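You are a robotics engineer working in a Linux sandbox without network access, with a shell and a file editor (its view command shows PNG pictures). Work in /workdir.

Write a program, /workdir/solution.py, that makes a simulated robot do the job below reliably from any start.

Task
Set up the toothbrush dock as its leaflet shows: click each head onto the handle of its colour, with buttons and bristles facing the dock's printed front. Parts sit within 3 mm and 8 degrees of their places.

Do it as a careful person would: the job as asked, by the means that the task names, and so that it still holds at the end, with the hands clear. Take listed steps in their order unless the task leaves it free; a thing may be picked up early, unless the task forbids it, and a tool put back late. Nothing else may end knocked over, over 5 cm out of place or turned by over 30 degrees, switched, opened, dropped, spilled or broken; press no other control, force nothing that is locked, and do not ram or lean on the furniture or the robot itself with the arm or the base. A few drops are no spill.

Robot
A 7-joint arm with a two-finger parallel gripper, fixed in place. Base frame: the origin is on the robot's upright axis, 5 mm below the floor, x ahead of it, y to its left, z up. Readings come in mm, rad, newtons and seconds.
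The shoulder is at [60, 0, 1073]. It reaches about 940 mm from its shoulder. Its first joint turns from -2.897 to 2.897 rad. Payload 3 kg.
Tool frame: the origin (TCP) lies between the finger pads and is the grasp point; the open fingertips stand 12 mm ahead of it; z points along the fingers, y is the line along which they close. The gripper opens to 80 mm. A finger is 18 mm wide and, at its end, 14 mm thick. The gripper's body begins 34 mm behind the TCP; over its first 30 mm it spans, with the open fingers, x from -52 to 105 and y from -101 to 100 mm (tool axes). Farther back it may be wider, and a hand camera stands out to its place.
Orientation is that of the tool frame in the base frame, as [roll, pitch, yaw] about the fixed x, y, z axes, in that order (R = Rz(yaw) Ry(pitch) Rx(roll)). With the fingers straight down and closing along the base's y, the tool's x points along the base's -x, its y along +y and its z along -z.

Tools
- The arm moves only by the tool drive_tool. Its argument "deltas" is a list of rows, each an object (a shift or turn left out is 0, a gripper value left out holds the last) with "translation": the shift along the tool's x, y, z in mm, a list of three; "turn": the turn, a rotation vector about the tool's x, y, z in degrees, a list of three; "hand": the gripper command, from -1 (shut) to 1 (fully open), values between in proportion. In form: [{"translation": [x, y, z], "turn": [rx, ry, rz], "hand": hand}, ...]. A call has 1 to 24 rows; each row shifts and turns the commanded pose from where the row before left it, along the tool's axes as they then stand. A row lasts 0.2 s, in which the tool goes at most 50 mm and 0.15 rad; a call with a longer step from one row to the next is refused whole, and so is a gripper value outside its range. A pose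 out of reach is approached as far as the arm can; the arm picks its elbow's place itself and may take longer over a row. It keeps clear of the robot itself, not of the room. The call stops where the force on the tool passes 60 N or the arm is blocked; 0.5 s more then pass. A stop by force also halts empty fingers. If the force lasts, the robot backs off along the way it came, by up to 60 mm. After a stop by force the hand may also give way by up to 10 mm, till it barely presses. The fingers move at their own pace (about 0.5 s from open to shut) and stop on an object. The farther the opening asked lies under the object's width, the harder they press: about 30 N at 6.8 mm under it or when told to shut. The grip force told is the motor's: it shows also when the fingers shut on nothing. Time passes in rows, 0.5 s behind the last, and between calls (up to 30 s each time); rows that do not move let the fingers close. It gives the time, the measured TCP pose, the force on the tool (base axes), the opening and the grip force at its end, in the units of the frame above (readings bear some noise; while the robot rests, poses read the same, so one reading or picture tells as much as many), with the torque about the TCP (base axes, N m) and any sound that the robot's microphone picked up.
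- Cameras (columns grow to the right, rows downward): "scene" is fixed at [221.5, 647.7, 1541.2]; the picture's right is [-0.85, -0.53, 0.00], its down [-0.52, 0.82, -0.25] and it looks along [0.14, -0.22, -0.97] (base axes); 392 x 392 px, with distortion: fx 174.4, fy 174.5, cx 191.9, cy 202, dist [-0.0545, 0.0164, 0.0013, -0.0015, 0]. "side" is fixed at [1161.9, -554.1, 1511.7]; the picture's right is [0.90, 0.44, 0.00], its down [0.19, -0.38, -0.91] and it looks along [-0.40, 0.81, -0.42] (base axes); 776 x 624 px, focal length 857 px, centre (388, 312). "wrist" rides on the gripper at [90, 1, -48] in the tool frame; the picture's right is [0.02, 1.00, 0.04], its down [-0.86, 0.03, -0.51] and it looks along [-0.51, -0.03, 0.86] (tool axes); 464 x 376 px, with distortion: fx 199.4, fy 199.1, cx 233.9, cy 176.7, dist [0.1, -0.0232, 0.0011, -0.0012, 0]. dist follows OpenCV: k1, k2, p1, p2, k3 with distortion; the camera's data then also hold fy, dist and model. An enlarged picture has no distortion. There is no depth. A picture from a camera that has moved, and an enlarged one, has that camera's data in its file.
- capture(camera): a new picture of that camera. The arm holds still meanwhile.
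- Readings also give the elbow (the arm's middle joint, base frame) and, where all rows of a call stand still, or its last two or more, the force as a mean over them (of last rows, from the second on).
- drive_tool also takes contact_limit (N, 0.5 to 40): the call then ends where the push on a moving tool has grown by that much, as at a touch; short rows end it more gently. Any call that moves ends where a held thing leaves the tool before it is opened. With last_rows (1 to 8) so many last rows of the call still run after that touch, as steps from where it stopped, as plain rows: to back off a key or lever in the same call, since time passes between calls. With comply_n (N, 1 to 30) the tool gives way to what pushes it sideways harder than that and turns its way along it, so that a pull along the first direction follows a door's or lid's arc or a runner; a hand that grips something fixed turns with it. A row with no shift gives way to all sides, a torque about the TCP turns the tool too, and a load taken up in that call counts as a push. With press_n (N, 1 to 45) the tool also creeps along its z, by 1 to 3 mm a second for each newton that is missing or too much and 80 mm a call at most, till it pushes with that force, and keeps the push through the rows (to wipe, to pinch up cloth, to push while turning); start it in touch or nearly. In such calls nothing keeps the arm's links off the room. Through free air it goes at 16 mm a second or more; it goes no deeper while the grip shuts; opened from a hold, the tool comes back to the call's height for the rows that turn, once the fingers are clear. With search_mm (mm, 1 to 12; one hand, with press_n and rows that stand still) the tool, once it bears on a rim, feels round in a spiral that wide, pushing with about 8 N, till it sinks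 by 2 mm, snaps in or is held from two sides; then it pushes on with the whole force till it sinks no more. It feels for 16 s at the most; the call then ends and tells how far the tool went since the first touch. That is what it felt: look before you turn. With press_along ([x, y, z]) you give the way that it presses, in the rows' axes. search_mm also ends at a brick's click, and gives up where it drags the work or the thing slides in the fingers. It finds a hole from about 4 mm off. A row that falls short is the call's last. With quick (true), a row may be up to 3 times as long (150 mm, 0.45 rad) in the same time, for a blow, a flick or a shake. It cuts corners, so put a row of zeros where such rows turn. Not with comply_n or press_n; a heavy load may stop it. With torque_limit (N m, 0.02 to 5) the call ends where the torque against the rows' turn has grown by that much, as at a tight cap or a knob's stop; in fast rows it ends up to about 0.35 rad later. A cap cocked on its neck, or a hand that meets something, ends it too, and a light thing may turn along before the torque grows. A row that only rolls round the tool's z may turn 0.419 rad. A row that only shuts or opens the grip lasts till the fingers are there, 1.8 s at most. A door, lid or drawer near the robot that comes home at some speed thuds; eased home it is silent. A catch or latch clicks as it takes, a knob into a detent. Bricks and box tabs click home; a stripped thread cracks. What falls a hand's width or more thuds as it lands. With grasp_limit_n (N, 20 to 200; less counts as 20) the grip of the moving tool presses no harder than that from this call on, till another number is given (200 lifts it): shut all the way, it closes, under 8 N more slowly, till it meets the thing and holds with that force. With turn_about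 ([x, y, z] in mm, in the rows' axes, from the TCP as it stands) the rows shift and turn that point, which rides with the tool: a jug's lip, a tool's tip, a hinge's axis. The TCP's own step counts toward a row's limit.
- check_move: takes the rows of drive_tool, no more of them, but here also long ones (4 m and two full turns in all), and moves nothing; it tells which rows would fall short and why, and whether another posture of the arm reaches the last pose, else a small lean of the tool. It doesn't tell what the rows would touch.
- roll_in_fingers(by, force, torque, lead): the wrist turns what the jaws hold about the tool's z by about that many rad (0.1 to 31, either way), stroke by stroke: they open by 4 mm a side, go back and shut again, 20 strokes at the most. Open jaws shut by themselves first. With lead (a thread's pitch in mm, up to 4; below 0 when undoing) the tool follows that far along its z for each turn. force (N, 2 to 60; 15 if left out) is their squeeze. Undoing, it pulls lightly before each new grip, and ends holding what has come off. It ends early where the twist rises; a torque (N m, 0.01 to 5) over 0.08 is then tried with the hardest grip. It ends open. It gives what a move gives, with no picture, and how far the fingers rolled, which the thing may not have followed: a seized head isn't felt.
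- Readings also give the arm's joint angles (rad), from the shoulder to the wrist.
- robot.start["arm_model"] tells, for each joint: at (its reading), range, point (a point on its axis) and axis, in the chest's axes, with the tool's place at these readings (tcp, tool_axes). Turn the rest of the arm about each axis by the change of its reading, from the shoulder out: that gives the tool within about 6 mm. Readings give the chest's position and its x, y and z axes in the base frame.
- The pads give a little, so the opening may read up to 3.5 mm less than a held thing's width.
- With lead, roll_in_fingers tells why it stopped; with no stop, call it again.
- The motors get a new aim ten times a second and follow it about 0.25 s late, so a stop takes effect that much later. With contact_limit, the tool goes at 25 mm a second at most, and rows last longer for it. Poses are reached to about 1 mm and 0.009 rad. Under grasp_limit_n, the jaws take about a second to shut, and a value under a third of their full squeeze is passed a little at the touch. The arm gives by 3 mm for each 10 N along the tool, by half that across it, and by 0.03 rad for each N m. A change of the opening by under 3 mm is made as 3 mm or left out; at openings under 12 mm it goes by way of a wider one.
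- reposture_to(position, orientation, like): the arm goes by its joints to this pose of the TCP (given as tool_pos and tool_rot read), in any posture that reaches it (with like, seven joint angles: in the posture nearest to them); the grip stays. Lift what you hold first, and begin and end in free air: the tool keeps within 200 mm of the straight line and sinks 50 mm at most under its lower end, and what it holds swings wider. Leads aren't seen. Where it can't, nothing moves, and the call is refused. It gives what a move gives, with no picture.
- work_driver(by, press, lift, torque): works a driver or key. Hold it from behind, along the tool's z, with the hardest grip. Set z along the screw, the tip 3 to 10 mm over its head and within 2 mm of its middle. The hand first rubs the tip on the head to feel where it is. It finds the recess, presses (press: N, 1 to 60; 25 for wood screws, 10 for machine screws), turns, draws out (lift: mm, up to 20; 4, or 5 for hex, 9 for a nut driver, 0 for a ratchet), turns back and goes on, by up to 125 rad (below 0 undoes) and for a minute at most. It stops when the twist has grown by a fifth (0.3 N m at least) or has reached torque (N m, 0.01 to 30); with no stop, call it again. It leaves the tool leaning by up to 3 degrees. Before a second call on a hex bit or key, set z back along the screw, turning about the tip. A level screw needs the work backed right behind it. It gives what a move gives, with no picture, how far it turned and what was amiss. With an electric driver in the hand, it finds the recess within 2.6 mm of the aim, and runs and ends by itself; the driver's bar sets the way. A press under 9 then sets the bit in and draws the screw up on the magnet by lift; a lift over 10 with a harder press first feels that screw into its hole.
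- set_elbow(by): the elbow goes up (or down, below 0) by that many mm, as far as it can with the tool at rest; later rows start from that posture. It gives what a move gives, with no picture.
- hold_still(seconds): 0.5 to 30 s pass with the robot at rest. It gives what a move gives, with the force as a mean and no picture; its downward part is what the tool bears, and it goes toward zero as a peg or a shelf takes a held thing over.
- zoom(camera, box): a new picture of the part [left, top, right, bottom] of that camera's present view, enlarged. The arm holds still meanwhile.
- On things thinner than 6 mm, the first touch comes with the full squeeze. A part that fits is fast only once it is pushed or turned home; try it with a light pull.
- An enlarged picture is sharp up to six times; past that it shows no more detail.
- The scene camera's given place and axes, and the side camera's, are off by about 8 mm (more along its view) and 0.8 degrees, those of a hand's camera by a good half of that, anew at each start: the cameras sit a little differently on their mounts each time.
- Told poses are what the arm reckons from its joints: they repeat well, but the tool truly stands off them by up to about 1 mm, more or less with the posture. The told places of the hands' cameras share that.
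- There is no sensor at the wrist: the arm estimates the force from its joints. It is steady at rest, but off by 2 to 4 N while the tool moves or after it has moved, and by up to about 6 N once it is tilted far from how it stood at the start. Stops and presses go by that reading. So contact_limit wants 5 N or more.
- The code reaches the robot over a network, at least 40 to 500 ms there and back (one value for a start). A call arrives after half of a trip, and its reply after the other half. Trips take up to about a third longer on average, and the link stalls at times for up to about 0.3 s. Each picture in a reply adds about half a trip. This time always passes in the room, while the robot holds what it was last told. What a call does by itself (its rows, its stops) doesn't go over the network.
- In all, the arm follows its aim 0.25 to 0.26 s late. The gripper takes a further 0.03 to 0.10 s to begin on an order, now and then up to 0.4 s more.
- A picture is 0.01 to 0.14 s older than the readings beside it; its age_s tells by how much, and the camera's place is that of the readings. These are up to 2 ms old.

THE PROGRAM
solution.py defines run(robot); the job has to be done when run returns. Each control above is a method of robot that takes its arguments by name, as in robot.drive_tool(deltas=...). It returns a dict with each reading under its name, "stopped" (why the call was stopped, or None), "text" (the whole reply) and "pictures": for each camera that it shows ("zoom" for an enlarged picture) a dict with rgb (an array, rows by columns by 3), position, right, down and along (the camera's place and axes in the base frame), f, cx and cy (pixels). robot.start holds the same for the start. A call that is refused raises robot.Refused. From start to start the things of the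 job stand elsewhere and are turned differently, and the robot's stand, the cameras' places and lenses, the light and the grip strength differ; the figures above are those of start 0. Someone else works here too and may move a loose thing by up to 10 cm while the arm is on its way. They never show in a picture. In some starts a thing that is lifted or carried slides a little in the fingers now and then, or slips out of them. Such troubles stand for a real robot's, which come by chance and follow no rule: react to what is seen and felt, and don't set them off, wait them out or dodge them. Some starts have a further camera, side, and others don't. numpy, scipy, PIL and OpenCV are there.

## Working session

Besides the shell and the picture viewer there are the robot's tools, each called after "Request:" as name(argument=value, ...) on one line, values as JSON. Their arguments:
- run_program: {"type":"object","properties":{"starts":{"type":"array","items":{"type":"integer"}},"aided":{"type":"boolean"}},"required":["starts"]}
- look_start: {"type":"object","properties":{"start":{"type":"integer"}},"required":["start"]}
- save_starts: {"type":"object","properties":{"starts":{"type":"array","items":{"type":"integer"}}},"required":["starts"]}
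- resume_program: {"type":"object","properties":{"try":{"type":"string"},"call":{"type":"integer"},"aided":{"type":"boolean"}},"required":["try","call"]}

Start 0 reads:
t: 0.0
tool_pos: [380.6, 351.9, 1133.9]
tool_rot: [3.142, 0.0, 3.141]
force: [0.0, 0.0, 0.0]
moment: [0.0, 0.0, 0.0]
width: 79.9
finger_force: 0.1
joint angles: [0.801, -0.257, 0.028, 2.189, 0.007, 1.208, 0.826]
elbow: [58.0, 1.1, 1399.9]
chest position: [0.0, 0.0, 1073.0]
chest axes: [[1.0, 0.0002, 0.0], [-0.0002, 1.0, 0.0], [0.0, 0.0, 1.0]]
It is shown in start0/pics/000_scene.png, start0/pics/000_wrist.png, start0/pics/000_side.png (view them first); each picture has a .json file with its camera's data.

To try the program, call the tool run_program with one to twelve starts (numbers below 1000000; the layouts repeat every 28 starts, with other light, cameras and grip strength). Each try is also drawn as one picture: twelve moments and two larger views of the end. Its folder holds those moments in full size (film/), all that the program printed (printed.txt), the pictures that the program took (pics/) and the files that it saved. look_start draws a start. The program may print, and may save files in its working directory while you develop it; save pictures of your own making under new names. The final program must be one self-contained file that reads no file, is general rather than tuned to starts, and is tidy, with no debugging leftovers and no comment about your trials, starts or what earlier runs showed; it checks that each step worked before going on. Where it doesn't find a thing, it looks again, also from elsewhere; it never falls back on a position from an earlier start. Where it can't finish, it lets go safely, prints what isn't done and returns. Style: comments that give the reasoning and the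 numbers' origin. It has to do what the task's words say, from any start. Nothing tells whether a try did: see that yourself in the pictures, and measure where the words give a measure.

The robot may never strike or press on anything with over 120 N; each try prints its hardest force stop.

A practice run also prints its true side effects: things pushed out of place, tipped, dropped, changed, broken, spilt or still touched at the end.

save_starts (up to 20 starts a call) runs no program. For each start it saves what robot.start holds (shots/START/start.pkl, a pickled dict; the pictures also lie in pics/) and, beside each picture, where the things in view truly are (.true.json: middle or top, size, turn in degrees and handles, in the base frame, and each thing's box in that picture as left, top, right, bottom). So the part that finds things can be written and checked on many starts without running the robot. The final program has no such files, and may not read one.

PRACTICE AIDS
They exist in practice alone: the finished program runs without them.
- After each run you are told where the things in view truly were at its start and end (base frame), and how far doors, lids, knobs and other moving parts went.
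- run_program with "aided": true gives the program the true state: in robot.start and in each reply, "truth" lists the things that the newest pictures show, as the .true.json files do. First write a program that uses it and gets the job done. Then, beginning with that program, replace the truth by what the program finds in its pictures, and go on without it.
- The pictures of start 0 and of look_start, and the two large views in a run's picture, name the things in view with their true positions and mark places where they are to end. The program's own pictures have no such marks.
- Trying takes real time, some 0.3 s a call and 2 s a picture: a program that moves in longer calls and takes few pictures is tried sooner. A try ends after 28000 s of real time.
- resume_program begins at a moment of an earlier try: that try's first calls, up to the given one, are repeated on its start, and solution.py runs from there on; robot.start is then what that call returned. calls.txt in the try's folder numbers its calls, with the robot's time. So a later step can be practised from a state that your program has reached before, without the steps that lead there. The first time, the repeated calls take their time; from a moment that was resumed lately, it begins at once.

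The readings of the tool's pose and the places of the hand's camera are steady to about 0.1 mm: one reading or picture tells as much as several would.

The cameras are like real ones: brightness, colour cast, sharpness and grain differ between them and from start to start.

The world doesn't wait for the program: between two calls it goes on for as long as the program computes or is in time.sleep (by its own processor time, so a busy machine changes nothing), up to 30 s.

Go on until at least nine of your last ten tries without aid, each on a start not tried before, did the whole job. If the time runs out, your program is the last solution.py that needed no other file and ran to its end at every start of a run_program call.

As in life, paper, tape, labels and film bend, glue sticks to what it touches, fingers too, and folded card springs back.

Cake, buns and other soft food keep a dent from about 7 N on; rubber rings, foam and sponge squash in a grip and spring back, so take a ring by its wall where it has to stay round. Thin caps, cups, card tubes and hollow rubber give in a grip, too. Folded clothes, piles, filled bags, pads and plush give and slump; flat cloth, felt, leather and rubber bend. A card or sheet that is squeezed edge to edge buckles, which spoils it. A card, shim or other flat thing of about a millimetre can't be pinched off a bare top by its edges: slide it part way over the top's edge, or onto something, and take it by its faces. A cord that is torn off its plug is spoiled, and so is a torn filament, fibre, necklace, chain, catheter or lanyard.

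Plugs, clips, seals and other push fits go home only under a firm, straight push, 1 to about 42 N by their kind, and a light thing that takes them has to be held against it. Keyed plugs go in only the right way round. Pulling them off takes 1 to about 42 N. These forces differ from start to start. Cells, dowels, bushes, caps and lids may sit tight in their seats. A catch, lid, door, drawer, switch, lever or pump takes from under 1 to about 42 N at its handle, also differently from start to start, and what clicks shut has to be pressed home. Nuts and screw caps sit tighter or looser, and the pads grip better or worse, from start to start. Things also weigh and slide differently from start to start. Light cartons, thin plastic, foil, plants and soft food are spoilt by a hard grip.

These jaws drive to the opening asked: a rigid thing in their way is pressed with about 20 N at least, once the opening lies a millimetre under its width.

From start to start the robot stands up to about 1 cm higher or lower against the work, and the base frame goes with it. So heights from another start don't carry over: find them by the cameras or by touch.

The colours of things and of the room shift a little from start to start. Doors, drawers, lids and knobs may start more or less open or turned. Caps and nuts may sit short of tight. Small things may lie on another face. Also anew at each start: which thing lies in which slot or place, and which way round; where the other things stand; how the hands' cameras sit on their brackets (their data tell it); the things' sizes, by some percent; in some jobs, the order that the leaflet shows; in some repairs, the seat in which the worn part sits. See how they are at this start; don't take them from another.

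```bash
cd /workdir; ls -laR . | head -50; cat start0/pics/*.json
```

```text
.:
total 16
drwxr-xr-x  4 agent agent 4096 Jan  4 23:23 .
drwxr-xr-x 22 root  root  4096 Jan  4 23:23 ..
drwxr-xr-x  2 agent agent 4096 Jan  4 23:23 pics
drwxr-xr-x  3 agent agent 4096 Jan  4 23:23 start0

./pics:
total 8
drwxr-xr-x 2 agent agent 4096 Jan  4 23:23 .
drwxr-xr-x 4 agent agent 4096 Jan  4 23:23 ..

./start0:
total 12
drwxr-xr-x 3 agent agent 4096 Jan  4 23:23 .
drwxr-xr-x 4 agent agent 4096 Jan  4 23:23 ..
drwxr-xr-x 2 agent agent 4096 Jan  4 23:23 pics

./start0/pics:
total 1236
drwxr-xr-x 2 agent agent   4096 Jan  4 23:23 .
drwxr-xr-x 3 agent agent   4096 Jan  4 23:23 ..
-rw-r--r-- 1 agent agent    275 Jan  1  1970 000_scene.json
-rw-r--r-- 1 agent agent 239755 Jan  1  1970 000_scene.png
-rw-r--r-- 1 agent agent    194 Jan  1  1970 000_side.json
-rw-r--r-- 1 agent agent 715800 Jan  1  1970 000_side.png
-rw-r--r-- 1 agent agent    274 Jan  1  1970 000_wrist.json
-rw-r--r-- 1 agent agent 284520 Jan  1  1970 000_wrist.png
{"position": [221.5, 647.7, 1541.2], "right": [-0.846, -0.5331, 0.0], "down": [-0.5156, 0.8182, -0.2545], "along": [0.1357, -0.2154, -0.9671], "f": 174.4, "cx": 191.9, "cy": 202.0, "fy": 174.5, "dist": [-0.0545, 0.0164, 0.0013, -0.0015, 0], "model": "radial", "age_s": 0.068}{"position": [1161.9, -554.1, 1511.7], "right": [0.897, 0.442, 0.0], "down": [0.1852, -0.3757, -0.908], "along": [-0.4014, 0.8145, -0.4189], "f": 857.2, "cx": 388.0, "cy": 312.0, "age_s": 0.057}{"position": [290.4, 352.2, 1182.5], "right": [-0.0161, 0.9991, -0.0394], "down": [0.8597, 0.0339, 0.5098], "along": [0.5106, -0.0256, -0.8594], "f": 199.4, "cx": 233.9, "cy": 176.7, "fy": 199.1, "dist": [0.1, -0.0232, 0.0011, -0.0012, 0], "model": "radial", "age_s": 0.026}
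```

View /workdir/start0/pics/000_scene.png

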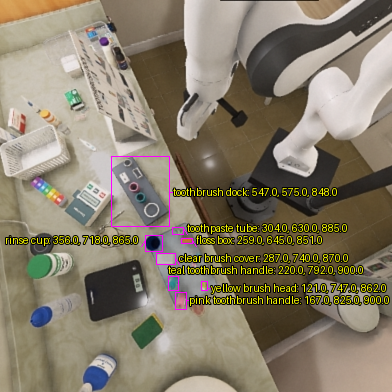

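View /workdir/start0/pics/000_wrist.png

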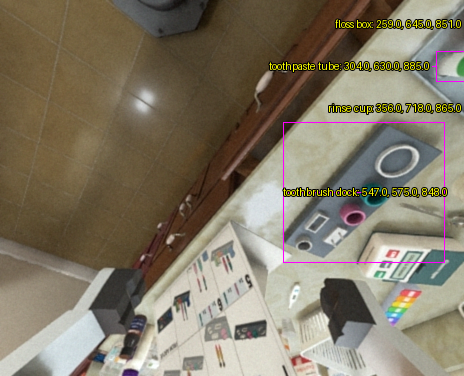

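View /workdir/start0/pics/000_side.png

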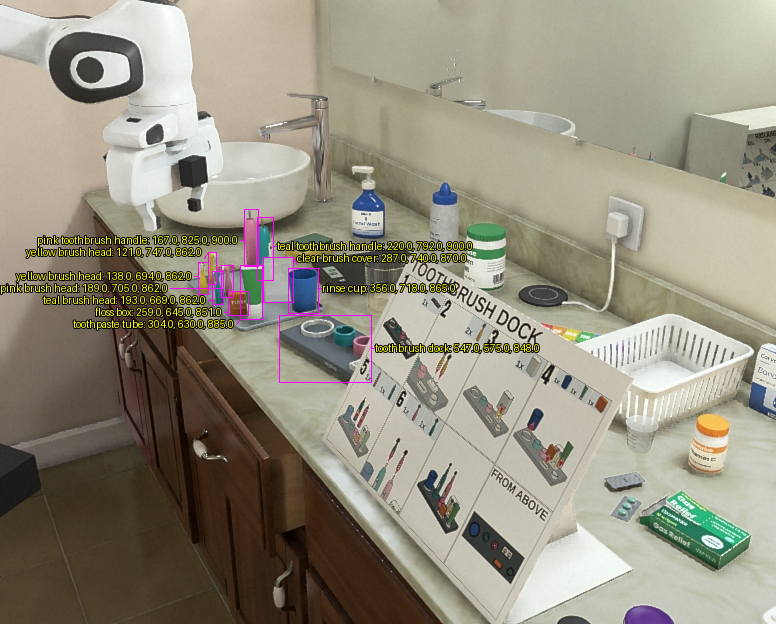

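Request:
save_starts(starts=[0,1,2,3,4,5,6,7,8,9,10,11,12,13])

```text
shots/0: start.pkl, pics/000_scene.true.json, pics/000_wrist.true.json, pics/000_side.true.json
shots/1: start.pkl, pics/000_scene.true.json, pics/000_wrist.true.json, pics/000_side.true.json
shots/2: start.pkl, pics/000_scene.true.json, pics/000_wrist.true.json, pics/000_side.true.json
shots/3: start.pkl, pics/000_scene.true.json, pics/000_wrist.true.json, pics/000_side.true.json
shots/4: start.pkl, pics/000_scene.true.json, pics/000_wrist.true.json, pics/000_side.true.json
shots/5: start.pkl, pics/000_scene.true.json, pics/000_wrist.true.json, pics/000_side.true.json
shots/6: start.pkl, pics/000_scene.true.json, pics/000_wrist.true.json, pics/000_side.true.json
shots/7: start.pkl, pics/000_scene.true.json, pics/000_wrist.true.json, pics/000_side.true.json
shots/8: start.pkl, pics/000_scene.true.json, pics/000_wrist.true.json, pics/000_side.true.json
shots/9: start.pkl, pics/000_scene.true.json, pics/000_wrist.true.json, pics/000_side.true.json
shots/10: start.pkl, pics/000_scene.true.json, pics/000_wrist.true.json, pics/000_side.true.json
shots/11: start.pkl, pics/000_scene.true.json, pics/000_wrist.true.json, pics/000_side.true.json
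shots/12: start.pkl, pics/000_scene.true.json, pics/000_wrist.true.json, pics/000_side.true.json
shots/13: start.pkl, pics/000_scene.true.json, pics/000_wrist.true.json, pics/000_side.true.json
```

```bash
cd /workdir; ls -R shots | head -40; nproc; free -g; python3 -c "import cv2, scipy, numpy, sys; print(cv2.__version__, scipy.__version__, numpy.__version__, sys.version)"; pip list 2>/dev/null
```

```text
shots:
0
1
10
11
12
13
2
3
4
5
6
7
8
9

shots/0:
pics
start.pkl

shots/0/pics:
000_scene.json
000_scene.png
000_scene.true.json
000_side.json
000_side.png
000_side.true.json
000_wrist.json
000_wrist.png
000_wrist.true.json

shots/1:
pics
start.pkl

shots/1/pics:
000_scene.json
000_scene.png
000_scene.true.json
000_side.json
2
               total        used        free      shared  buff/cache   available
Mem:               3           0           3           0           0           3
Swap:              0           0           0
4.12.0 1.16.1 2.3.5 3.13.15 (main, Aug  5 2026, 12:25:43) [GCC 15.3.0]
```

```bash
cd /workdir; cat shots/0/pics/000_side.true.json; echo; cat shots/1/pics/000_side.true.json; python3 -c "
import pickle
d=pickle.load(open('shots/0/start.pkl','rb'))
for k,v in d.items():
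    if k!='pictures': print(k,v)
for k,v in d['pictures'].items():
    print(k,{a:(b if a!='rgb' else b.shape) for a,b in v.items()})
"; python3 -c "help('modules')" 2>/dev/null | head -80; which gcc g++ cc clang
```

```text
{"time_s": 0.0, "things": [{"name": "toothbrush dock", "centre": [547.0, 575.0, 848.0], "size": [307.0, 109.0, 46.0], "yaw": -23.0, "tilt": 0, "foot_top_z": [825.0, 871.0], "box": [279, 315, 371, 382]}, {"name": "teal toothbrush handle", "centre": [220.0, 792.0, 900.0], "size": [28.0, 28.0, 142.0], "yaw": 99.0, "tilt": 0, "foot_top_z": [829.0, 972.0], "box": [257, 217, 273, 280]}, {"name": "pink toothbrush handle", "centre": [167.0, 825.0, 900.0], "size": [28.0, 28.0, 142.0], "yaw": -94.0, "tilt": 0, "foot_top_z": [829.0, 972.0], "box": [244, 209, 258, 266]}, {"name": "yellow brush head", "centre": [121.0, 747.0, 862.0], "size": [14.0, 16.0, 66.0], "yaw": 176.0, "tilt": 0, "foot_top_z": [829.0, 895.0], "box": [208, 252, 216, 284]}, {"name": "yellow brush head", "centre": [138.0, 694.0, 862.0], "size": [14.0, 16.0, 66.0], "yaw": 27.0, "tilt": 0, "foot_top_z": [829.0, 895.0], "box": [198, 262, 208, 294]}, {"name": "clear brush cover", "centre": [287.0, 740.0, 870.0], "size": [57.0, 33.0, 81.0], "yaw": 31.0, "tilt": 0, "foot_top_z": [829.0, 910.0], "box": [263, 257, 293, 302]}, {"name": "floss box", "centre": [259.0, 645.0, 851.0], "size": [38.0, 16.0, 44.0], "yaw": -146.0, "tilt": 0, "foot_top_z": [829.0, 873.0], "box": [228, 291, 248, 315]}, {"name": "toothpaste tube", "centre": [304.0, 630.0, 885.0], "size": [40.0, 26.0, 111.0], "yaw": -149.0, "tilt": 0, "foot_top_z": [829.0, 940.0], "box": [240, 265, 262, 319]}, {"name": "rinse cup", "centre": [356.0, 718.0, 865.0], "size": [56.0, 56.0, 71.0], "yaw": -54.0, "tilt": 0, "foot_top_z": [829.0, 901.0],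 "box": [288, 268, 318, 313]}, {"name": "teal brush head", "centre": [193.0, 669.0, 862.0], "size": [14.0, 16.0, 66.0], "yaw": -119.0, "tilt": 0, "foot_top_z": [829.0, 895.0], "box": [212, 271, 223, 304]}, {"name": "pink brush head", "centre": [189.0, 705.0, 862.0], "size": [14.0, 16.0, 66.0], "yaw": -80.0, "tilt": 0, "foot_top_z": [829.0, 895.0], "box": [221, 265, 233, 297]}]}
{"time_s": 0.0, "things": [{"name": "toothbrush dock", "centre": [475.0, 424.0, 837.0], "size": [309.0, 110.0, 46.0], "yaw": -13.0, "tilt": 0, "foot_top_z": [814.0, 860.0], "box": [340, 266, 487, 371]}, {"name": "teal toothbrush handle", "centre": [198.0, 689.0, 889.0], "size": [28.0, 29.0, 144.0], "yaw": 141.0, "tilt": 0, "foot_top_z": [818.0, 961.0], "box": [356, 156, 370, 210]}, {"name": "pink toothbrush handle", "centre": [142.0, 716.0, 889.0], "size": [28.0, 29.0, 144.0], "yaw": -113.0, "tilt": 0, "foot_top_z": [818.0, 961.0], "box": [341, 144, 355, 198]}, {"name": "yellow brush head", "centre": [79.0, 610.0, 851.0], "size": [14.0, 16.0, 66.0], "yaw": -169.0, "tilt": 0, "foot_top_z": [818.0, 884.0], "box": [296, 187, 304, 216]}, {"name": "yellow brush head", "centre": [208.0, 545.0, 851.0], "size": [14.0, 16.0, 66.0], "yaw": -100.0, "tilt": 0, "foot_top_z": [818.0, 884.0], "box": [328, 218, 337, 247]}, {"name": "clear brush cover", "centre": [250.0, 640.0, 859.0], "size": [57.0, 33.0, 82.0], "yaw": -163.0, "tilt": 0, "foot_top_z": [818.0, 899.0], "box": [357, 192, 386, 234]}, {"name": "floss box", "centre": [250.0, 535.0, 840.0], "size": [38.0, 16.0, 44.0], "yaw": -69.0, "tilt": 0, "foot_top_z": [818.0, 862.0], "box": [342, 231, 352, 258]}, {"name": "toothpaste tube", "centre": [297.0, 532.0, 873.0], "size": [40.0, 26.0, 112.0], "yaw": -161.0, "tilt": 0, "foot_top_z": [818.0, 929.0], "box": [355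, 215, 374, 260]}, {"name": "rinse cup", "centre": [322.0, 607.0, 854.0], "size": [57.0, 57.0, 72.0], "yaw": 73.0, "tilt": 0, "foot_top_z": [818.0, 890.0], "box": [380, 211, 407, 252]}, {"name": "teal brush head", "centre": [157.0, 564.0, 851.0], "size": [14.0, 16.0, 66.0], "yaw": -74.0, "tilt": 0, "foot_top_z": [818.0, 884.0], "box": [312, 208, 322, 236]}, {"name": "pink brush head", "centre": [150.0, 614.0, 851.0], "size": [14.0, 16.0, 66.0], "yaw": 33.0, "tilt": 0, "foot_top_z": [818.0, 884.0], "box": [324, 196, 331, 223]}]}stopped None
text t: 0.0
tool_pos: [380.6, 351.9, 1133.9]
tool_rot: [3.142, 0.0, 3.141]
force: [0.0, 0.0, 0.0]
moment: [0.0, 0.0, 0.0]
width: 79.9
finger_force: 0.1
joint angles: [0.801, -0.257, 0.028, 2.189, 0.007, 1.208, 0.826]
elbow: [58.0, 1.1, 1399.9]
chest position: [0.0, 0.0, 1073.0]
chest axes: [[1.0, 0.0002, 0.0], [-0.0002, 1.0, 0.0], [0.0, 0.0, 1.0]]
t 0.0
tool_pos [380.6, 351.9, 1133.9]
tool_rot [3.142, 0.0, 3.141]
force [0.0, 0.0, 0.0]
moment [0.0, 0.0, 0.0]
width 79.9
finger_force 0.1
joint angles [0.801, -0.257, 0.028, 2.189, 0.007, 1.208, 0.826]
elbow [58.0, 1.1, 1399.9]
chest position [0.0, 0.0, 1073.0]
chest axes [[1.0, 0.0002, 0.0], [-0.0002, 1.0, 0.0], [0.0, 0.0, 1.0]]
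arm_model {'at': [0.80128, -0.25656, 0.0281, 2.18934, 0.0075, 1.20847, 0.82537], 'range': [[-2.86234, 2.86234], [-1.72788, 1.72788], [-2.86234, 2.86234], [0.10472, 3.03687], [-2.86234, 2.86234], [-0.57596, 3.12414], [-3.64774, 2.07694]], 'point': [[60.0, 0.0, 0.0], [60.0, 0.0, 0.0], [4.2, -57.6, 305.7], [58.1, 1.3, 326.6], [320.9, 287.2, 267.7], [320.9, 287.2, 267.7], [380.6, 351.9, 160.8]], 'axis': [[0.0, 0.0, 1.0], [-0.7182, 0.6958, 0.0], [-0.1765, -0.1822, 0.9673], [-0.7368, 0.676, -0.0071], [0.6341, 0.6874, -0.3542], [-0.7351, 0.678, -0.0001], [0.0003, 0.0001, -1.0]], 'slides': [False, False, False, False, False, False, False], 'tcp': [380.6, 351.9, 60.8], 'tool_axes': [[-1.0, -0.0005, -0.0003], [-0.0005, 1.0, 0.0001], [0.0003, 0.0001, -1.0]]}
scene {'position': array([ 221.5,  647.7, 1541.2]), 'right': array([-0.846 , -0.5331,  0.    ]), 'down': array([-0.5156,  0.8182, -0.2545]), 'along': array([ 0.1357, -0.2154, -0.9671]), 'f': 174.4, 'cx': 191.9, 'cy': 202.0, 'fy': 174.5, 'dist': array([-0.0545,  0.0164,  0.0013, -0.0015,  0.    ]), 'model': 'radial', 'age_s': 0.068, 'rgb': (392, 392, 3)}
wrist {'position': array([ 290.4,  352.2, 1182.5]), 'right': array([-0.0161,  0.9991, -0.0394]), 'down': array([0.8597, 0.0339, 0.5098]), 'along': array([ 0.5106, -0.0256, -0.8594]), 'f': 199.4, 'cx': 233.9, 'cy': 176.7, 'fy': 199.1, 'dist': array([ 0.1   , -0.0232,  0.0011, -0.0012,  0.    ]), 'model': 'radial', 'age_s': 0.026, 'rgb': (376, 464, 3)}
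side {'position': array([1161.9, -554.1, 1511.7]), 'right': array([0.897, 0.442, 0.   ]), 'down': array([ 0.1852, -0.3757, -0.908 ]), 'along': array([-0.4014,  0.8145, -0.4189]), 'f': 857.2, 'cx': 388.0, 'cy': 312.0, 'age_s': 0.057, 'rgb': (624, 776, 3)}

Please wait a moment while I gather a list of all available modules...

OpenGL              _stat               fcntl               readline
PIL                 _statistics         filecmp             reprlib
__future__          _string             fileinput           resource
__hello__           _strptime           fnmatch             rlcompleter
__phello__          _struct             fractions           robot_link
_abc                _suggestions        fsspec              runpy
_aix_support        _symtable           ftplib              sched
_android_support    _sysconfig          functools           scipy
_apple_support      _sysconfigdata__linux_x86_64-linux-gnu gc                  secrets
_ast                _testbuffer         genericpath         select
_asyncio            _testcapi           getopt              selectors
_bisect             _testclinic         getpass             shelve
_blake2             _testclinic_limited gettext             shlex
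_bz2                _testexternalinspection glfw                shutil
_codecs             _testimportmultiple glob                signal
_codecs_cn          _testinternalcapi   graphlib            site
_codecs_hk          _testlimitedcapi    grp                 smtplib
_codecs_iso2022     _testmultiphase     gzip                socket
_codecs_jp          _testsinglephase    hashlib             socketserver
_codecs_kr          _thread             heapq               sqlite3
_codecs_tw          _threading_local    hmac                sre_compile
_collections        _tokenize           html                sre_constants
_collections_abc    _tracemalloc        http                sre_parse
_colorize           _typing             idlelib             ssl
_compat_pickle      _uuid               imaplib             stat
_compression        _warnings           importlib           statistics
_contextvars        _weakref            importlib_resources string
_csv                _weakrefset         inspect             stringprep
_ctypes             _xxtestfuzz         io                  struct
_ctypes_test        _zoneinfo           ipaddress           subprocess
_curses             abc                 itertools           symtable
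_curses_panel       absl                json                sys
_datetime           antigravity         keyword             sysconfig
_dbm                argparse            linecache           syslog
_decimal            array               locale              tabnanny
_elementtree        ast                 logging             tarfile
_functools          asyncio             lzma                tempfile
_gdbm               atexit              mailbox             termios
_hashlib            base64              marshal             test
_heapq              bdb                 math                textwrap
_imp                binascii            mimetypes           this
_interpchannels     bisect              mmap                threading
_interpqueues       builtins            modulefinder        time
_interpreters       bz2                 mujoco              timeit
_io                 cProfile            multiprocessing     tkinter
_ios_support        calendar            netrc               token
_json               cmath               ntpath              tokenize
_locale             cmd                 nturl2path          tomllib
_lsprof             code                numbers             trace
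_lzma               codecs              numpy               traceback
_markupbase         codeop              opcode              tracemalloc
_md5                collections         operator            tty
_multibytecodec     colorsys            optparse            turtle
_multiprocessing    compileall          os                  turtledemo
_opcode             concurrent          pathlib             types
_opcode_metadata    configparser        pdb                 typing
_operator           contextlib          pickle              typing_extensions
_osx_support        contextvars         pickletools         unicodedata
_pickle             copy                pkgutil             unittest
_posixshmem         copyreg             platform            urllib
_posixsubprocess    csv                 plistlib            uuid
_py_abc             ctypes              poplib              venv
_pydatetime         curses              posix               warnings
_pydecimal          cv2                 posixpath           wave
_pyio               dataclasses         pprint              weakref
_pylong             datetime            profile             webbrowser
_pyrepl             dbm                 pstats              wsgiref
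_queue              decimal             pty                 xml
_random             difflib             pwd                 xmlrpc
_sha1               dis                 py_compile          xxlimited
_sha2               doctest             pyclbr              xxlimited_35
_sha3               email               pydoc               xxsubtype
_signal             encodings           pydoc_data          zipapp
_sitebuiltins       ensurepip           pyexpat             zipfile
_socket             enum                queue               zipimport
_sqlite3            errno               quopri              zipp
_sre                etils               random              zlibwhich: no gcc in (/usr/local/sbin:/usr/local/bin:/usr/sbin:/usr/bin:/sbin:/bin)
which: no g++ in (/usr/local/sbin:/usr/local/bin:/usr/sbin:/usr/bin:/sbin:/bin)
which: no cc in (/usr/local/sbin:/usr/local/bin:/usr/sbin:/usr/bin:/sbin:/bin)
which: no clang in (/usr/local/sbin:/usr/local/bin:/usr/sbin:/usr/bin:/sbin:/bin)
```

```bash
cd /workdir; cat > mont.py <<'E'
import sys,cv2,numpy as np
def mont(ims,cols,cell=None):
    if cell is None: cell=(max(i.shape[1] for i in ims),max(i.shape[0] for i in ims))
    rows=(len(ims)+cols-1)//cols
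    out=np.zeros((rows*cell[1],cols*cell[0],3),np.uint8)
    for k,i in enumerate(ims):
        s=min(cell[0]/i.shape[1],cell[1]/i.shape[0])
        if s!=1: i=cv2.resize(i,(int(i.shape[1]*s),int(i.shape[0]*s)),interpolation=cv2.INTER_AREA if s<1 else cv2.INTER_CUBIC)
        r,c=divmod(k,cols); out[r*cell[1]:r*cell[1]+i.shape[0],c*cell[0]:c*cell[0]+i.shape[1]]=i
    return out
if __name__=='__main__':
    out=sys.argv[1];cols=int(sys.argv[2]);a=sys.argv[3:];cell=None
    if 'x' in a[0] and a[0][0].isdigit() and '.' not in a[0]: cell=tuple(map(int,a[0].split('x')));a=a[1:]
    cv2.imwrite(out,mont([cv2.imread(f) for f in a],cols,cell))
E
mkdir -p v; python3 mont.py v/a.png 4 $(for i in 0 1 2 3 4 5 6 7 8 9 10 11; do echo shots/$i/pics/000_scene.png; done); python3 mont.py v/b.png 3 620x500 $(for i in 1 2 3 4 5 6 7 8 9; do echo shots/$i/pics/000_side.png; done)
```

```text
(no output)
```

View /workdir/v/a.png

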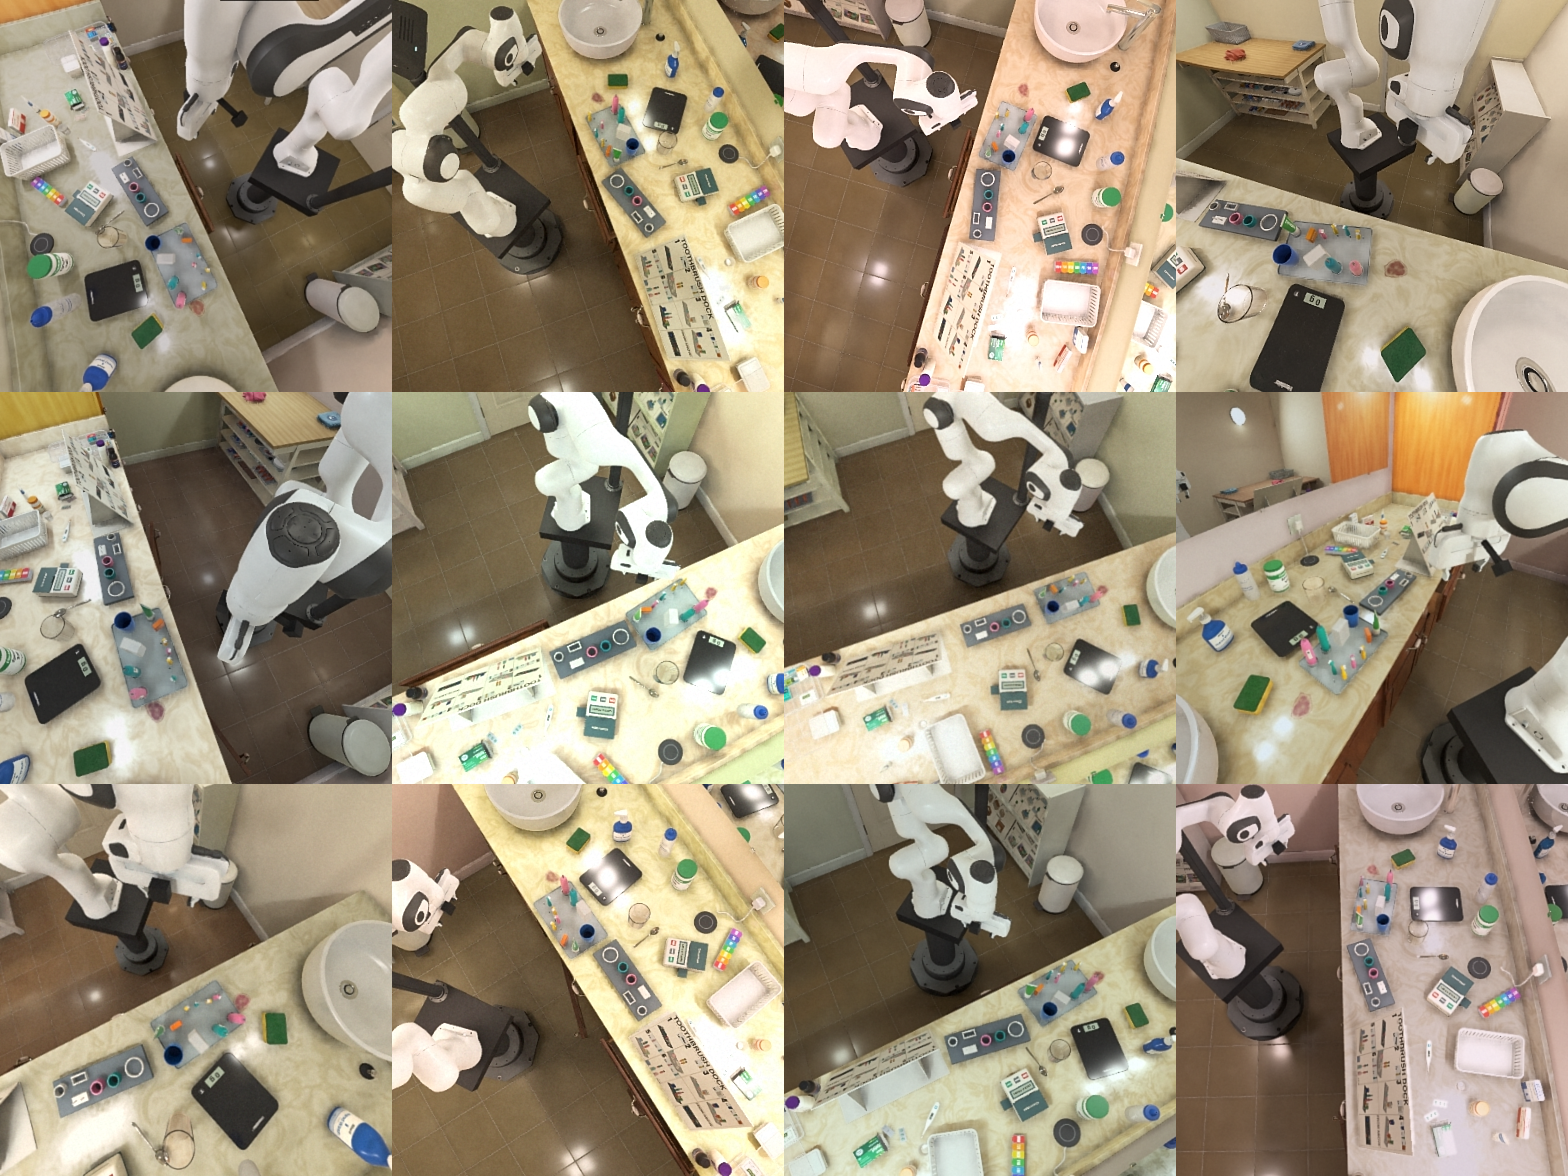

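View /workdir/v/b.png

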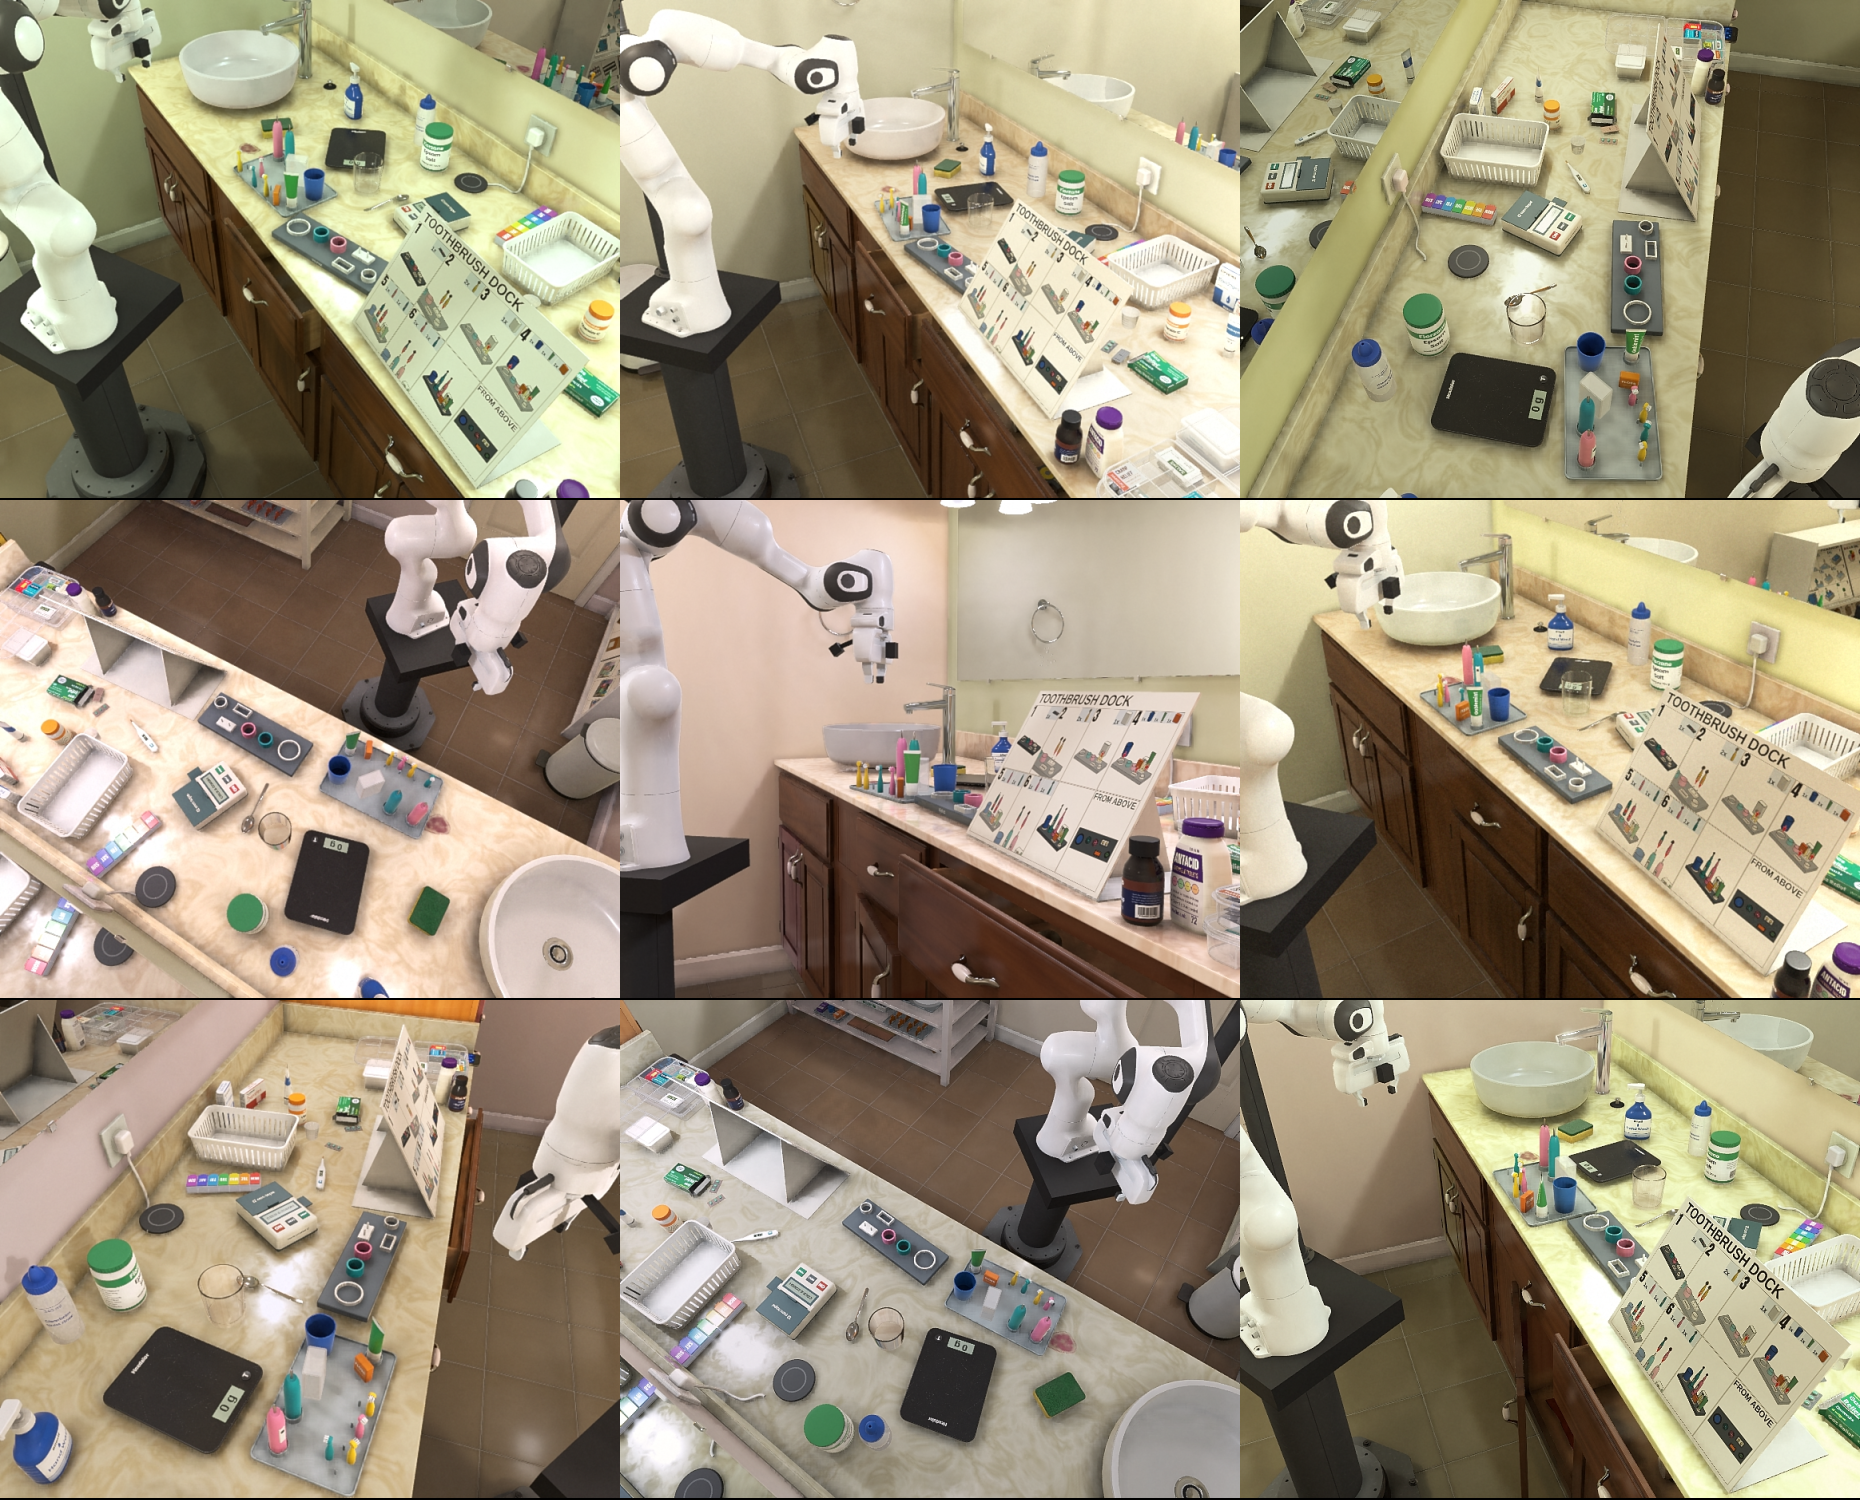

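```bash
cd /workdir; python3 - <<'E'
import json,pickle,glob,numpy as np
for s in range(14):
    T={}
    for f in glob.glob(f'shots/{s}/pics/*.true.json'):
        for t in json.load(open(f))['things']:
            T[(t['name'],tuple(t['centre']))]=t
    d=pickle.load(open(f'shots/{s}/start.pkl','rb'))
    print('START',s,d['tool_pos'],d['tool_rot'],d['chest position'],{k:(v['position'].tolist(),v['f'],v['rgb'].shape) for k,v in d['pictures'].items()})
    for k in sorted(T):
        t=T[k]; print('   ',t['name'],t['centre'],t['size'],t['yaw'],t['tilt'],t['foot_top_z'],[x for x in t if x not in('name','centre','size','yaw','tilt','foot_top_z','box')])
E
```

```text
START 0 [380.6, 351.9, 1133.9] [3.142, 0.0, 3.141] [0.0, 0.0, 1073.0] {'scene': ([221.5, 647.7, 1541.2], 174.4, (392, 392, 3)), 'wrist': ([290.4, 352.2, 1182.5], 199.4, (376, 464, 3)), 'side': ([1161.9, -554.1, 1511.7], 857.2, (624, 776, 3))}
    clear brush cover [287.0, 740.0, 870.0] [57.0, 33.0, 81.0] 31.0 0 [829.0, 910.0] []
    floss box [259.0, 645.0, 851.0] [38.0, 16.0, 44.0] -146.0 0 [829.0, 873.0] []
    pink brush head [189.0, 705.0, 862.0] [14.0, 16.0, 66.0] -80.0 0 [829.0, 895.0] []
    pink toothbrush handle [167.0, 825.0, 900.0] [28.0, 28.0, 142.0] -94.0 0 [829.0, 972.0] []
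    rinse cup [356.0, 718.0, 865.0] [56.0, 56.0, 71.0] -54.0 0 [829.0, 901.0] []
    teal brush head [193.0, 669.0, 862.0] [14.0, 16.0, 66.0] -119.0 0 [829.0, 895.0] []
    teal toothbrush handle [220.0, 792.0, 900.0] [28.0, 28.0, 142.0] 99.0 0 [829.0, 972.0] []
    toothbrush dock [547.0, 575.0, 848.0] [307.0, 109.0, 46.0] -23.0 0 [825.0, 871.0] []
    toothpaste tube [304.0, 630.0, 885.0] [40.0, 26.0, 111.0] -149.0 0 [829.0, 940.0] []
    yellow brush head [121.0, 747.0, 862.0] [14.0, 16.0, 66.0] 176.0 0 [829.0, 895.0] []
    yellow brush head [138.0, 694.0, 862.0] [14.0, 16.0, 66.0] 27.0 0 [829.0, 895.0] []
START 1 [-119.3, 470.4, 1134.2] [3.142, 0.0, 3.142] [-0.0, -0.2, 1073.0] {'scene': ([588.7, 49.7, 2140.6], 320.0, (392, 392, 3)), 'wrist': ([-214.3, 475.0, 1182.6], 198.2, (376, 464, 3)), 'side': ([963.8, -555.2, 1789.1], 754.1, (624, 776, 3))}
    clear brush cover [250.0, 640.0, 859.0] [57.0, 33.0, 82.0] -163.0 0 [818.0, 899.0] []
    floss box [250.0, 535.0, 840.0] [38.0, 16.0, 44.0] -69.0 0 [818.0, 862.0] []
    pink brush head [150.0, 614.0, 851.0] [14.0, 16.0, 66.0] 33.0 0 [818.0, 884.0] []
    pink toothbrush handle [142.0, 716.0, 889.0] [28.0, 29.0, 144.0] -113.0 0 [818.0, 961.0] []
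    rinse cup [322.0, 607.0, 854.0] [57.0, 57.0, 72.0] 73.0 0 [818.0, 890.0] []
    teal brush head [157.0, 564.0, 851.0] [14.0, 16.0, 66.0] -74.0 0 [818.0, 884.0] []
    teal toothbrush handle [198.0, 689.0, 889.0] [28.0, 29.0, 144.0] 141.0 0 [818.0, 961.0] []
    toothbrush dock [475.0, 424.0, 837.0] [309.0, 110.0, 46.0] -13.0 0 [814.0, 860.0] []
    toothpaste tube [297.0, 532.0, 873.0] [40.0, 26.0, 112.0] -161.0 0 [818.0, 929.0] []
    yellow brush head [79.0, 610.0, 851.0] [14.0, 16.0, 66.0] -169.0 0 [818.0, 884.0] []
    yellow brush head [208.0, 545.0, 851.0] [14.0, 16.0, 66.0] -100.0 0 [818.0, 884.0] []
START 2 [333.0, 347.2, 1115.0] [-3.142, 0.0, -3.141] [0.0, 0.1, 1073.0] {'scene': ([649.7, 256.0, 2105.1], 295.6, (392, 392, 3)), 'wrist': ([243.2, 345.3, 1160.1], 231.5, (376, 464, 3)), 'side': ([1084.2, -1206.4, 1763.5], 857.2, (624, 776, 3))}
    clear brush cover [482.0, 531.0, 870.0] [56.0, 33.0, 80.0] 21.0 0 [830.0, 910.0] []
    floss box [455.0, 465.0, 851.0] [37.0, 16.0, 43.0] 174.0 0 [830.0, 873.0] []
    pink brush head [417.0, 507.0, 862.0] [14.0, 16.0, 65.0] -129.0 0 [830.0, 895.0] []
    pink toothbrush handle [422.0, 657.0, 900.0] [27.0, 28.0, 140.0] -121.0 0 [830.0, 970.0] []
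    rinse cup [525.0, 484.0, 865.0] [56.0, 56.0, 70.0] -16.0 0 [830.0, 900.0] []Traceback (most recent call last):
  File "<stdin>", line 10, in <module>
KeyError: 'size'
```

```bash
cd /workdir; cat > solution.py <<'E'
import numpy as np, json
from scipy.spatial.transform import Rotation as Ro
def run(robot):
    S={'r':robot.start}
    def pose():
        r=S['r']; return np.array(r['tool_pos'],float),Ro.from_euler('xyz',r['tool_rot']).as_matrix()
    def go(p,R):
        p0,R0=pose()
        rv=Ro.from_matrix(R0.T@R).as_rotvec()
        n=int(max(np.linalg.norm(p-p0)/40,np.linalg.norm(rv)/0.13))+1
        rows=[]
        for i in range(n):
            Ri=R0@Ro.from_rotvec(rv*i/n).as_matrix()
            rows.append({'translation':(Ri.T@(p-p0)/n).tolist(),'turn':np.degrees(rv/n).tolist()})
        for k in range(0,n,24):
            S['r']=robot.drive_tool(deltas=rows[k:k+24])
        print(S['r']['text'], list(S['r']['pictures']))
    def down(yaw,tilt=0):
        return Ro.from_euler('z',yaw,degrees=True).as_matrix()@Ro.from_euler('y',tilt,degrees=True).as_matrix()@np.diag([-1.,1,-1])
    for b in ([320,250,640,620],[370,265,480,385],[400,290,520,430],[450,320,560,450],[500,350,620,490],[320,350,430,490],[350,380,460,520],[410,440,560,600],[190,200,330,330],[270,300,380,390]):
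        r=robot.zoom(camera='side',box=b)
    print(r['text'],{k:(v if k!='rgb' else v.shape) for k,v in r['pictures']['zoom'].items()}, r.keys())
    print(r.get('truth'))
    go(np.array([547.,575,1050]),down(67))
    r=robot.capture(camera='wrist')
    print(r['text'])
    go(np.array([547.,575,950]),down(67))
    r=robot.capture(camera='wrist')
    robot.zoom(camera='wrist',box=[232,90,432,290])
    go(np.array([620.,545,920]),down(67))
    r=robot.capture(camera='wrist')
    robot.zoom(camera='wrist',box=[132,60,332,260])
    go(np.array([620.,545,1080]),down(67))
    go(np.array([230.,700,1080]),down(60))
    r=robot.capture(camera='wrist')
    r=robot.zoom(camera='wrist',box=[132,40,332,240])
    print(r['text'],{k:(v if k!='rgb' else v.shape) for k,v in r['pictures']['zoom'].items()}, r.keys())
E
```

```text
(no output)
```

Request:
run_program(starts=[0], aided=true)

```text
start 0: the program ran to its end; ended at 19 s after 22 calls; force stops 0; side effects: none; picture: runs/002_start0/film.png
truly, at the start (base frame, mm): toothbrush dock middle [547.0, 575.0, 848.0], turned -23.0 degrees; teal toothbrush handle middle [220.0, 792.0, 900.0], turned 99.0 degrees; pink toothbrush handle middle [167.0, 825.0, 900.0], turned -94.0 degrees; yellow brush head middle [121.0, 747.0, 862.0], turned 176.0 degrees; yellow brush head middle [138.0, 694.0, 862.0], turned 27.0 degrees; clear brush cover middle [287.0, 740.0, 870.0], turned 31.0 degrees; floss box middle [259.0, 645.0, 851.0], turned -146.0 degrees; toothpaste tube middle [304.0, 630.0, 885.0], turned -149.0 degrees; rinse cup middle [356.0, 718.0, 865.0], turned -54.0 degrees; teal brush head middle [193.0, 669.0, 862.0], turned -119.0 degrees; pink brush head middle [189.0, 705.0, 862.0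], turned -80.0 degrees
truly, at the end (base frame, mm): toothbrush dock middle [547.0, 575.0, 848.0], turned -23.0 degrees; teal toothbrush handle middle [220.0, 792.0, 900.0], turned 99.0 degrees; pink toothbrush handle middle [167.0, 825.0, 900.0], turned -94.0 degrees; yellow brush head middle [121.0, 747.0, 862.0], turned 176.0 degrees; yellow brush head middle [138.0, 694.0, 862.0], turned 27.0 degrees; clear brush cover middle [287.0, 740.0, 870.0], turned 31.0 degrees; floss box middle [259.0, 645.0, 851.0], turned -146.0 degrees; toothpaste tube middle [304.0, 630.0, 885.0], turned -149.0 degrees; rinse cup middle [356.0, 718.0, 865.0], turned -54.0 degrees; teal brush head middle [193.0, 669.0, 862.0], turned -119.0 degrees; pink brush head middle [189.0, 705.0, 862.0], turned -80.0 degrees; toothbrush tray middle [232.0, 728.0, 835.0], turned -31.0 degrees; scale tare button middle [372.0, 837.0, 844.0], slid to -0.0 (shut 0.0, open 2.0); tumbler middle [497.0, 785.0, 875.0], turned -45.0 degrees; sponge middle [208.0, 983.0, 842.0]; scale middle [387.0, 939.0, 834.0], turned -41.0 degrees
truly, parts that move: printer power key slides from 0 (shut) to 2 (open) mm: -0 at the start, -0 to -0 on the way, -0 at the end; next name key slides from 0 (shut) to 2 (open) mm: -0 at the start, -0 to -0 on the way, -0 at the end; print key slides from 0 (shut) to 2 (open) mm: -0 at the start, -0 to -0 on the way, -0 at the end; tape cover turns from 0 (shut) to 115 (open) degrees: -0 at the start, -0 to -0 on the way, -0 at the end; scale tare button slides from 0 (shut) to 2 (open) mm: -0 at the start, -0 to -0 on the way, -0 at the end
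, 0.12, -0.04]
width: 79.9
finger_force: 0.0
joint angles: [0.799, 0.74, 0.117, 1.031, -0.084, 1.377, -0.271]
elbow: [244.1, 202.8, 1251.1]
joints allow a turn about the tool's z of: [2.443, -3.491]
chest position: [0.1, 0.0, 1073.0]
chest axes: [[1.0, 0.0, 0.0], [0.0, 1.0, 0.0], [0.0, 0.0, 1.0]] []
taken
t: 9.3
tool_pos: [546.7, 575.5, 951.6]
tool_rot: [3.14, 0.005, -1.971]
force: [0.6, -0.6, 0.5]
moment: [0.12, 0.07, -0.12]
width: 79.9
finger_force: 0.1
joint angles: [0.787, 0.784, 0.12, 1.211, -0.089, 1.148, -0.262]
elbow: [251.0, 205.9, 1238.9]
joints allow a turn about the tool's z of: [2.618, -3.665]
chest position: [-0.1, -0.1, 1073.0]
chest axes: [[1.0, 0.0, 0.0001], [0.0, 1.0, 0.0001], [-0.0001, -0.0001, 1.0]] []
t: 11.8
tool_pos: [620.2, 544.2, 919.7]
tool_rot: [-3.141, -0.004, -1.972]
force: [0.2, 0.2, -1.2]
moment: [0.0, 0.0, -0.01]
width: 79.9
finger_force: 0.1
joint angles: [0.714, 0.956, 0.103, 0.988, -0.091, 1.204, -0.363]
elbow: [284.8, 206.1, 1188.1]
joints allow a turn about the tool's z of: [2.618, -3.491]
chest position: [0.1, 0.1, 1073.0]
chest axes: [[1.0, -0.0001, 0.0], [0.0001, 1.0, -0.0001], [0.0, 0.0001, 1.0]] []
t: 14.6
tool_pos: [619.0, 544.5, 1062.3]
tool_rot: [-3.14, 0.002, -1.972]
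force: [1.1, 0.7, 0.7]
moment: [-0.02, 0.22, -0.11]
width: 79.9
finger_force: 0.1
joint angles: [0.74, 1.016, 0.105, 0.511, -0.091, 1.614, -0.379]
elbow: [284.0, 217.0, 1170.1]
out of reach, approached as far as the arm can: row 5 (row 5: the arm is stretched; short by 18.0 mm and 0.0 rad)
joints allow a turn about the tool's z of: [2.443, -3.316]
chest position: [0.0, 0.0, 1073.0]
chest axes: [[1.0, 0.0, 0.0], [0.0, 1.0, 0.0], [0.0, 0.0, 1.0]] []
t: 17.7
tool_pos: [231.1, 701.1, 1080.7]
tool_rot: [-3.141, 0.0, -2.094]
force: [1.0, 0.1, -1.3]
moment: [0.01, 0.22, -0.1]
width: 79.9
finger_force: 0.1
joint angles: [1.208, 0.579, 0.178, 1.222, -0.101, 1.347, 0.333]
elbow: [132.0, 231.0, 1293.1]
joints allow a turn about the tool's z of: [1.92, -4.189]
chest position: [0.1, 0.0, 1073.0]
chest axes: [[1.0, 0.0, -0.0001], [0.0, 1.0, 0.0], [0.0001, 0.0, 1.0]] []
1.95 times; it has an f, cx and cy of its own {'position': array([ 185.6,  623.1, 1129.5]), 'right': array([-0.8738,  0.4848, -0.0374]), 'down': array([0.4002, 0.7607, 0.5111]), 'along': array([ 0.2762,  0.4316, -0.8587]), 'f': 389.4, 'cx': 235.0, 'cy': 257.7, 'age_s': 0.055, 'rgb': (380, 464, 3)} dict_keys(['stopped', 'text', '1.95 times; it has an f, cx and cy of its own', 'truth', 'pictures'])
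```

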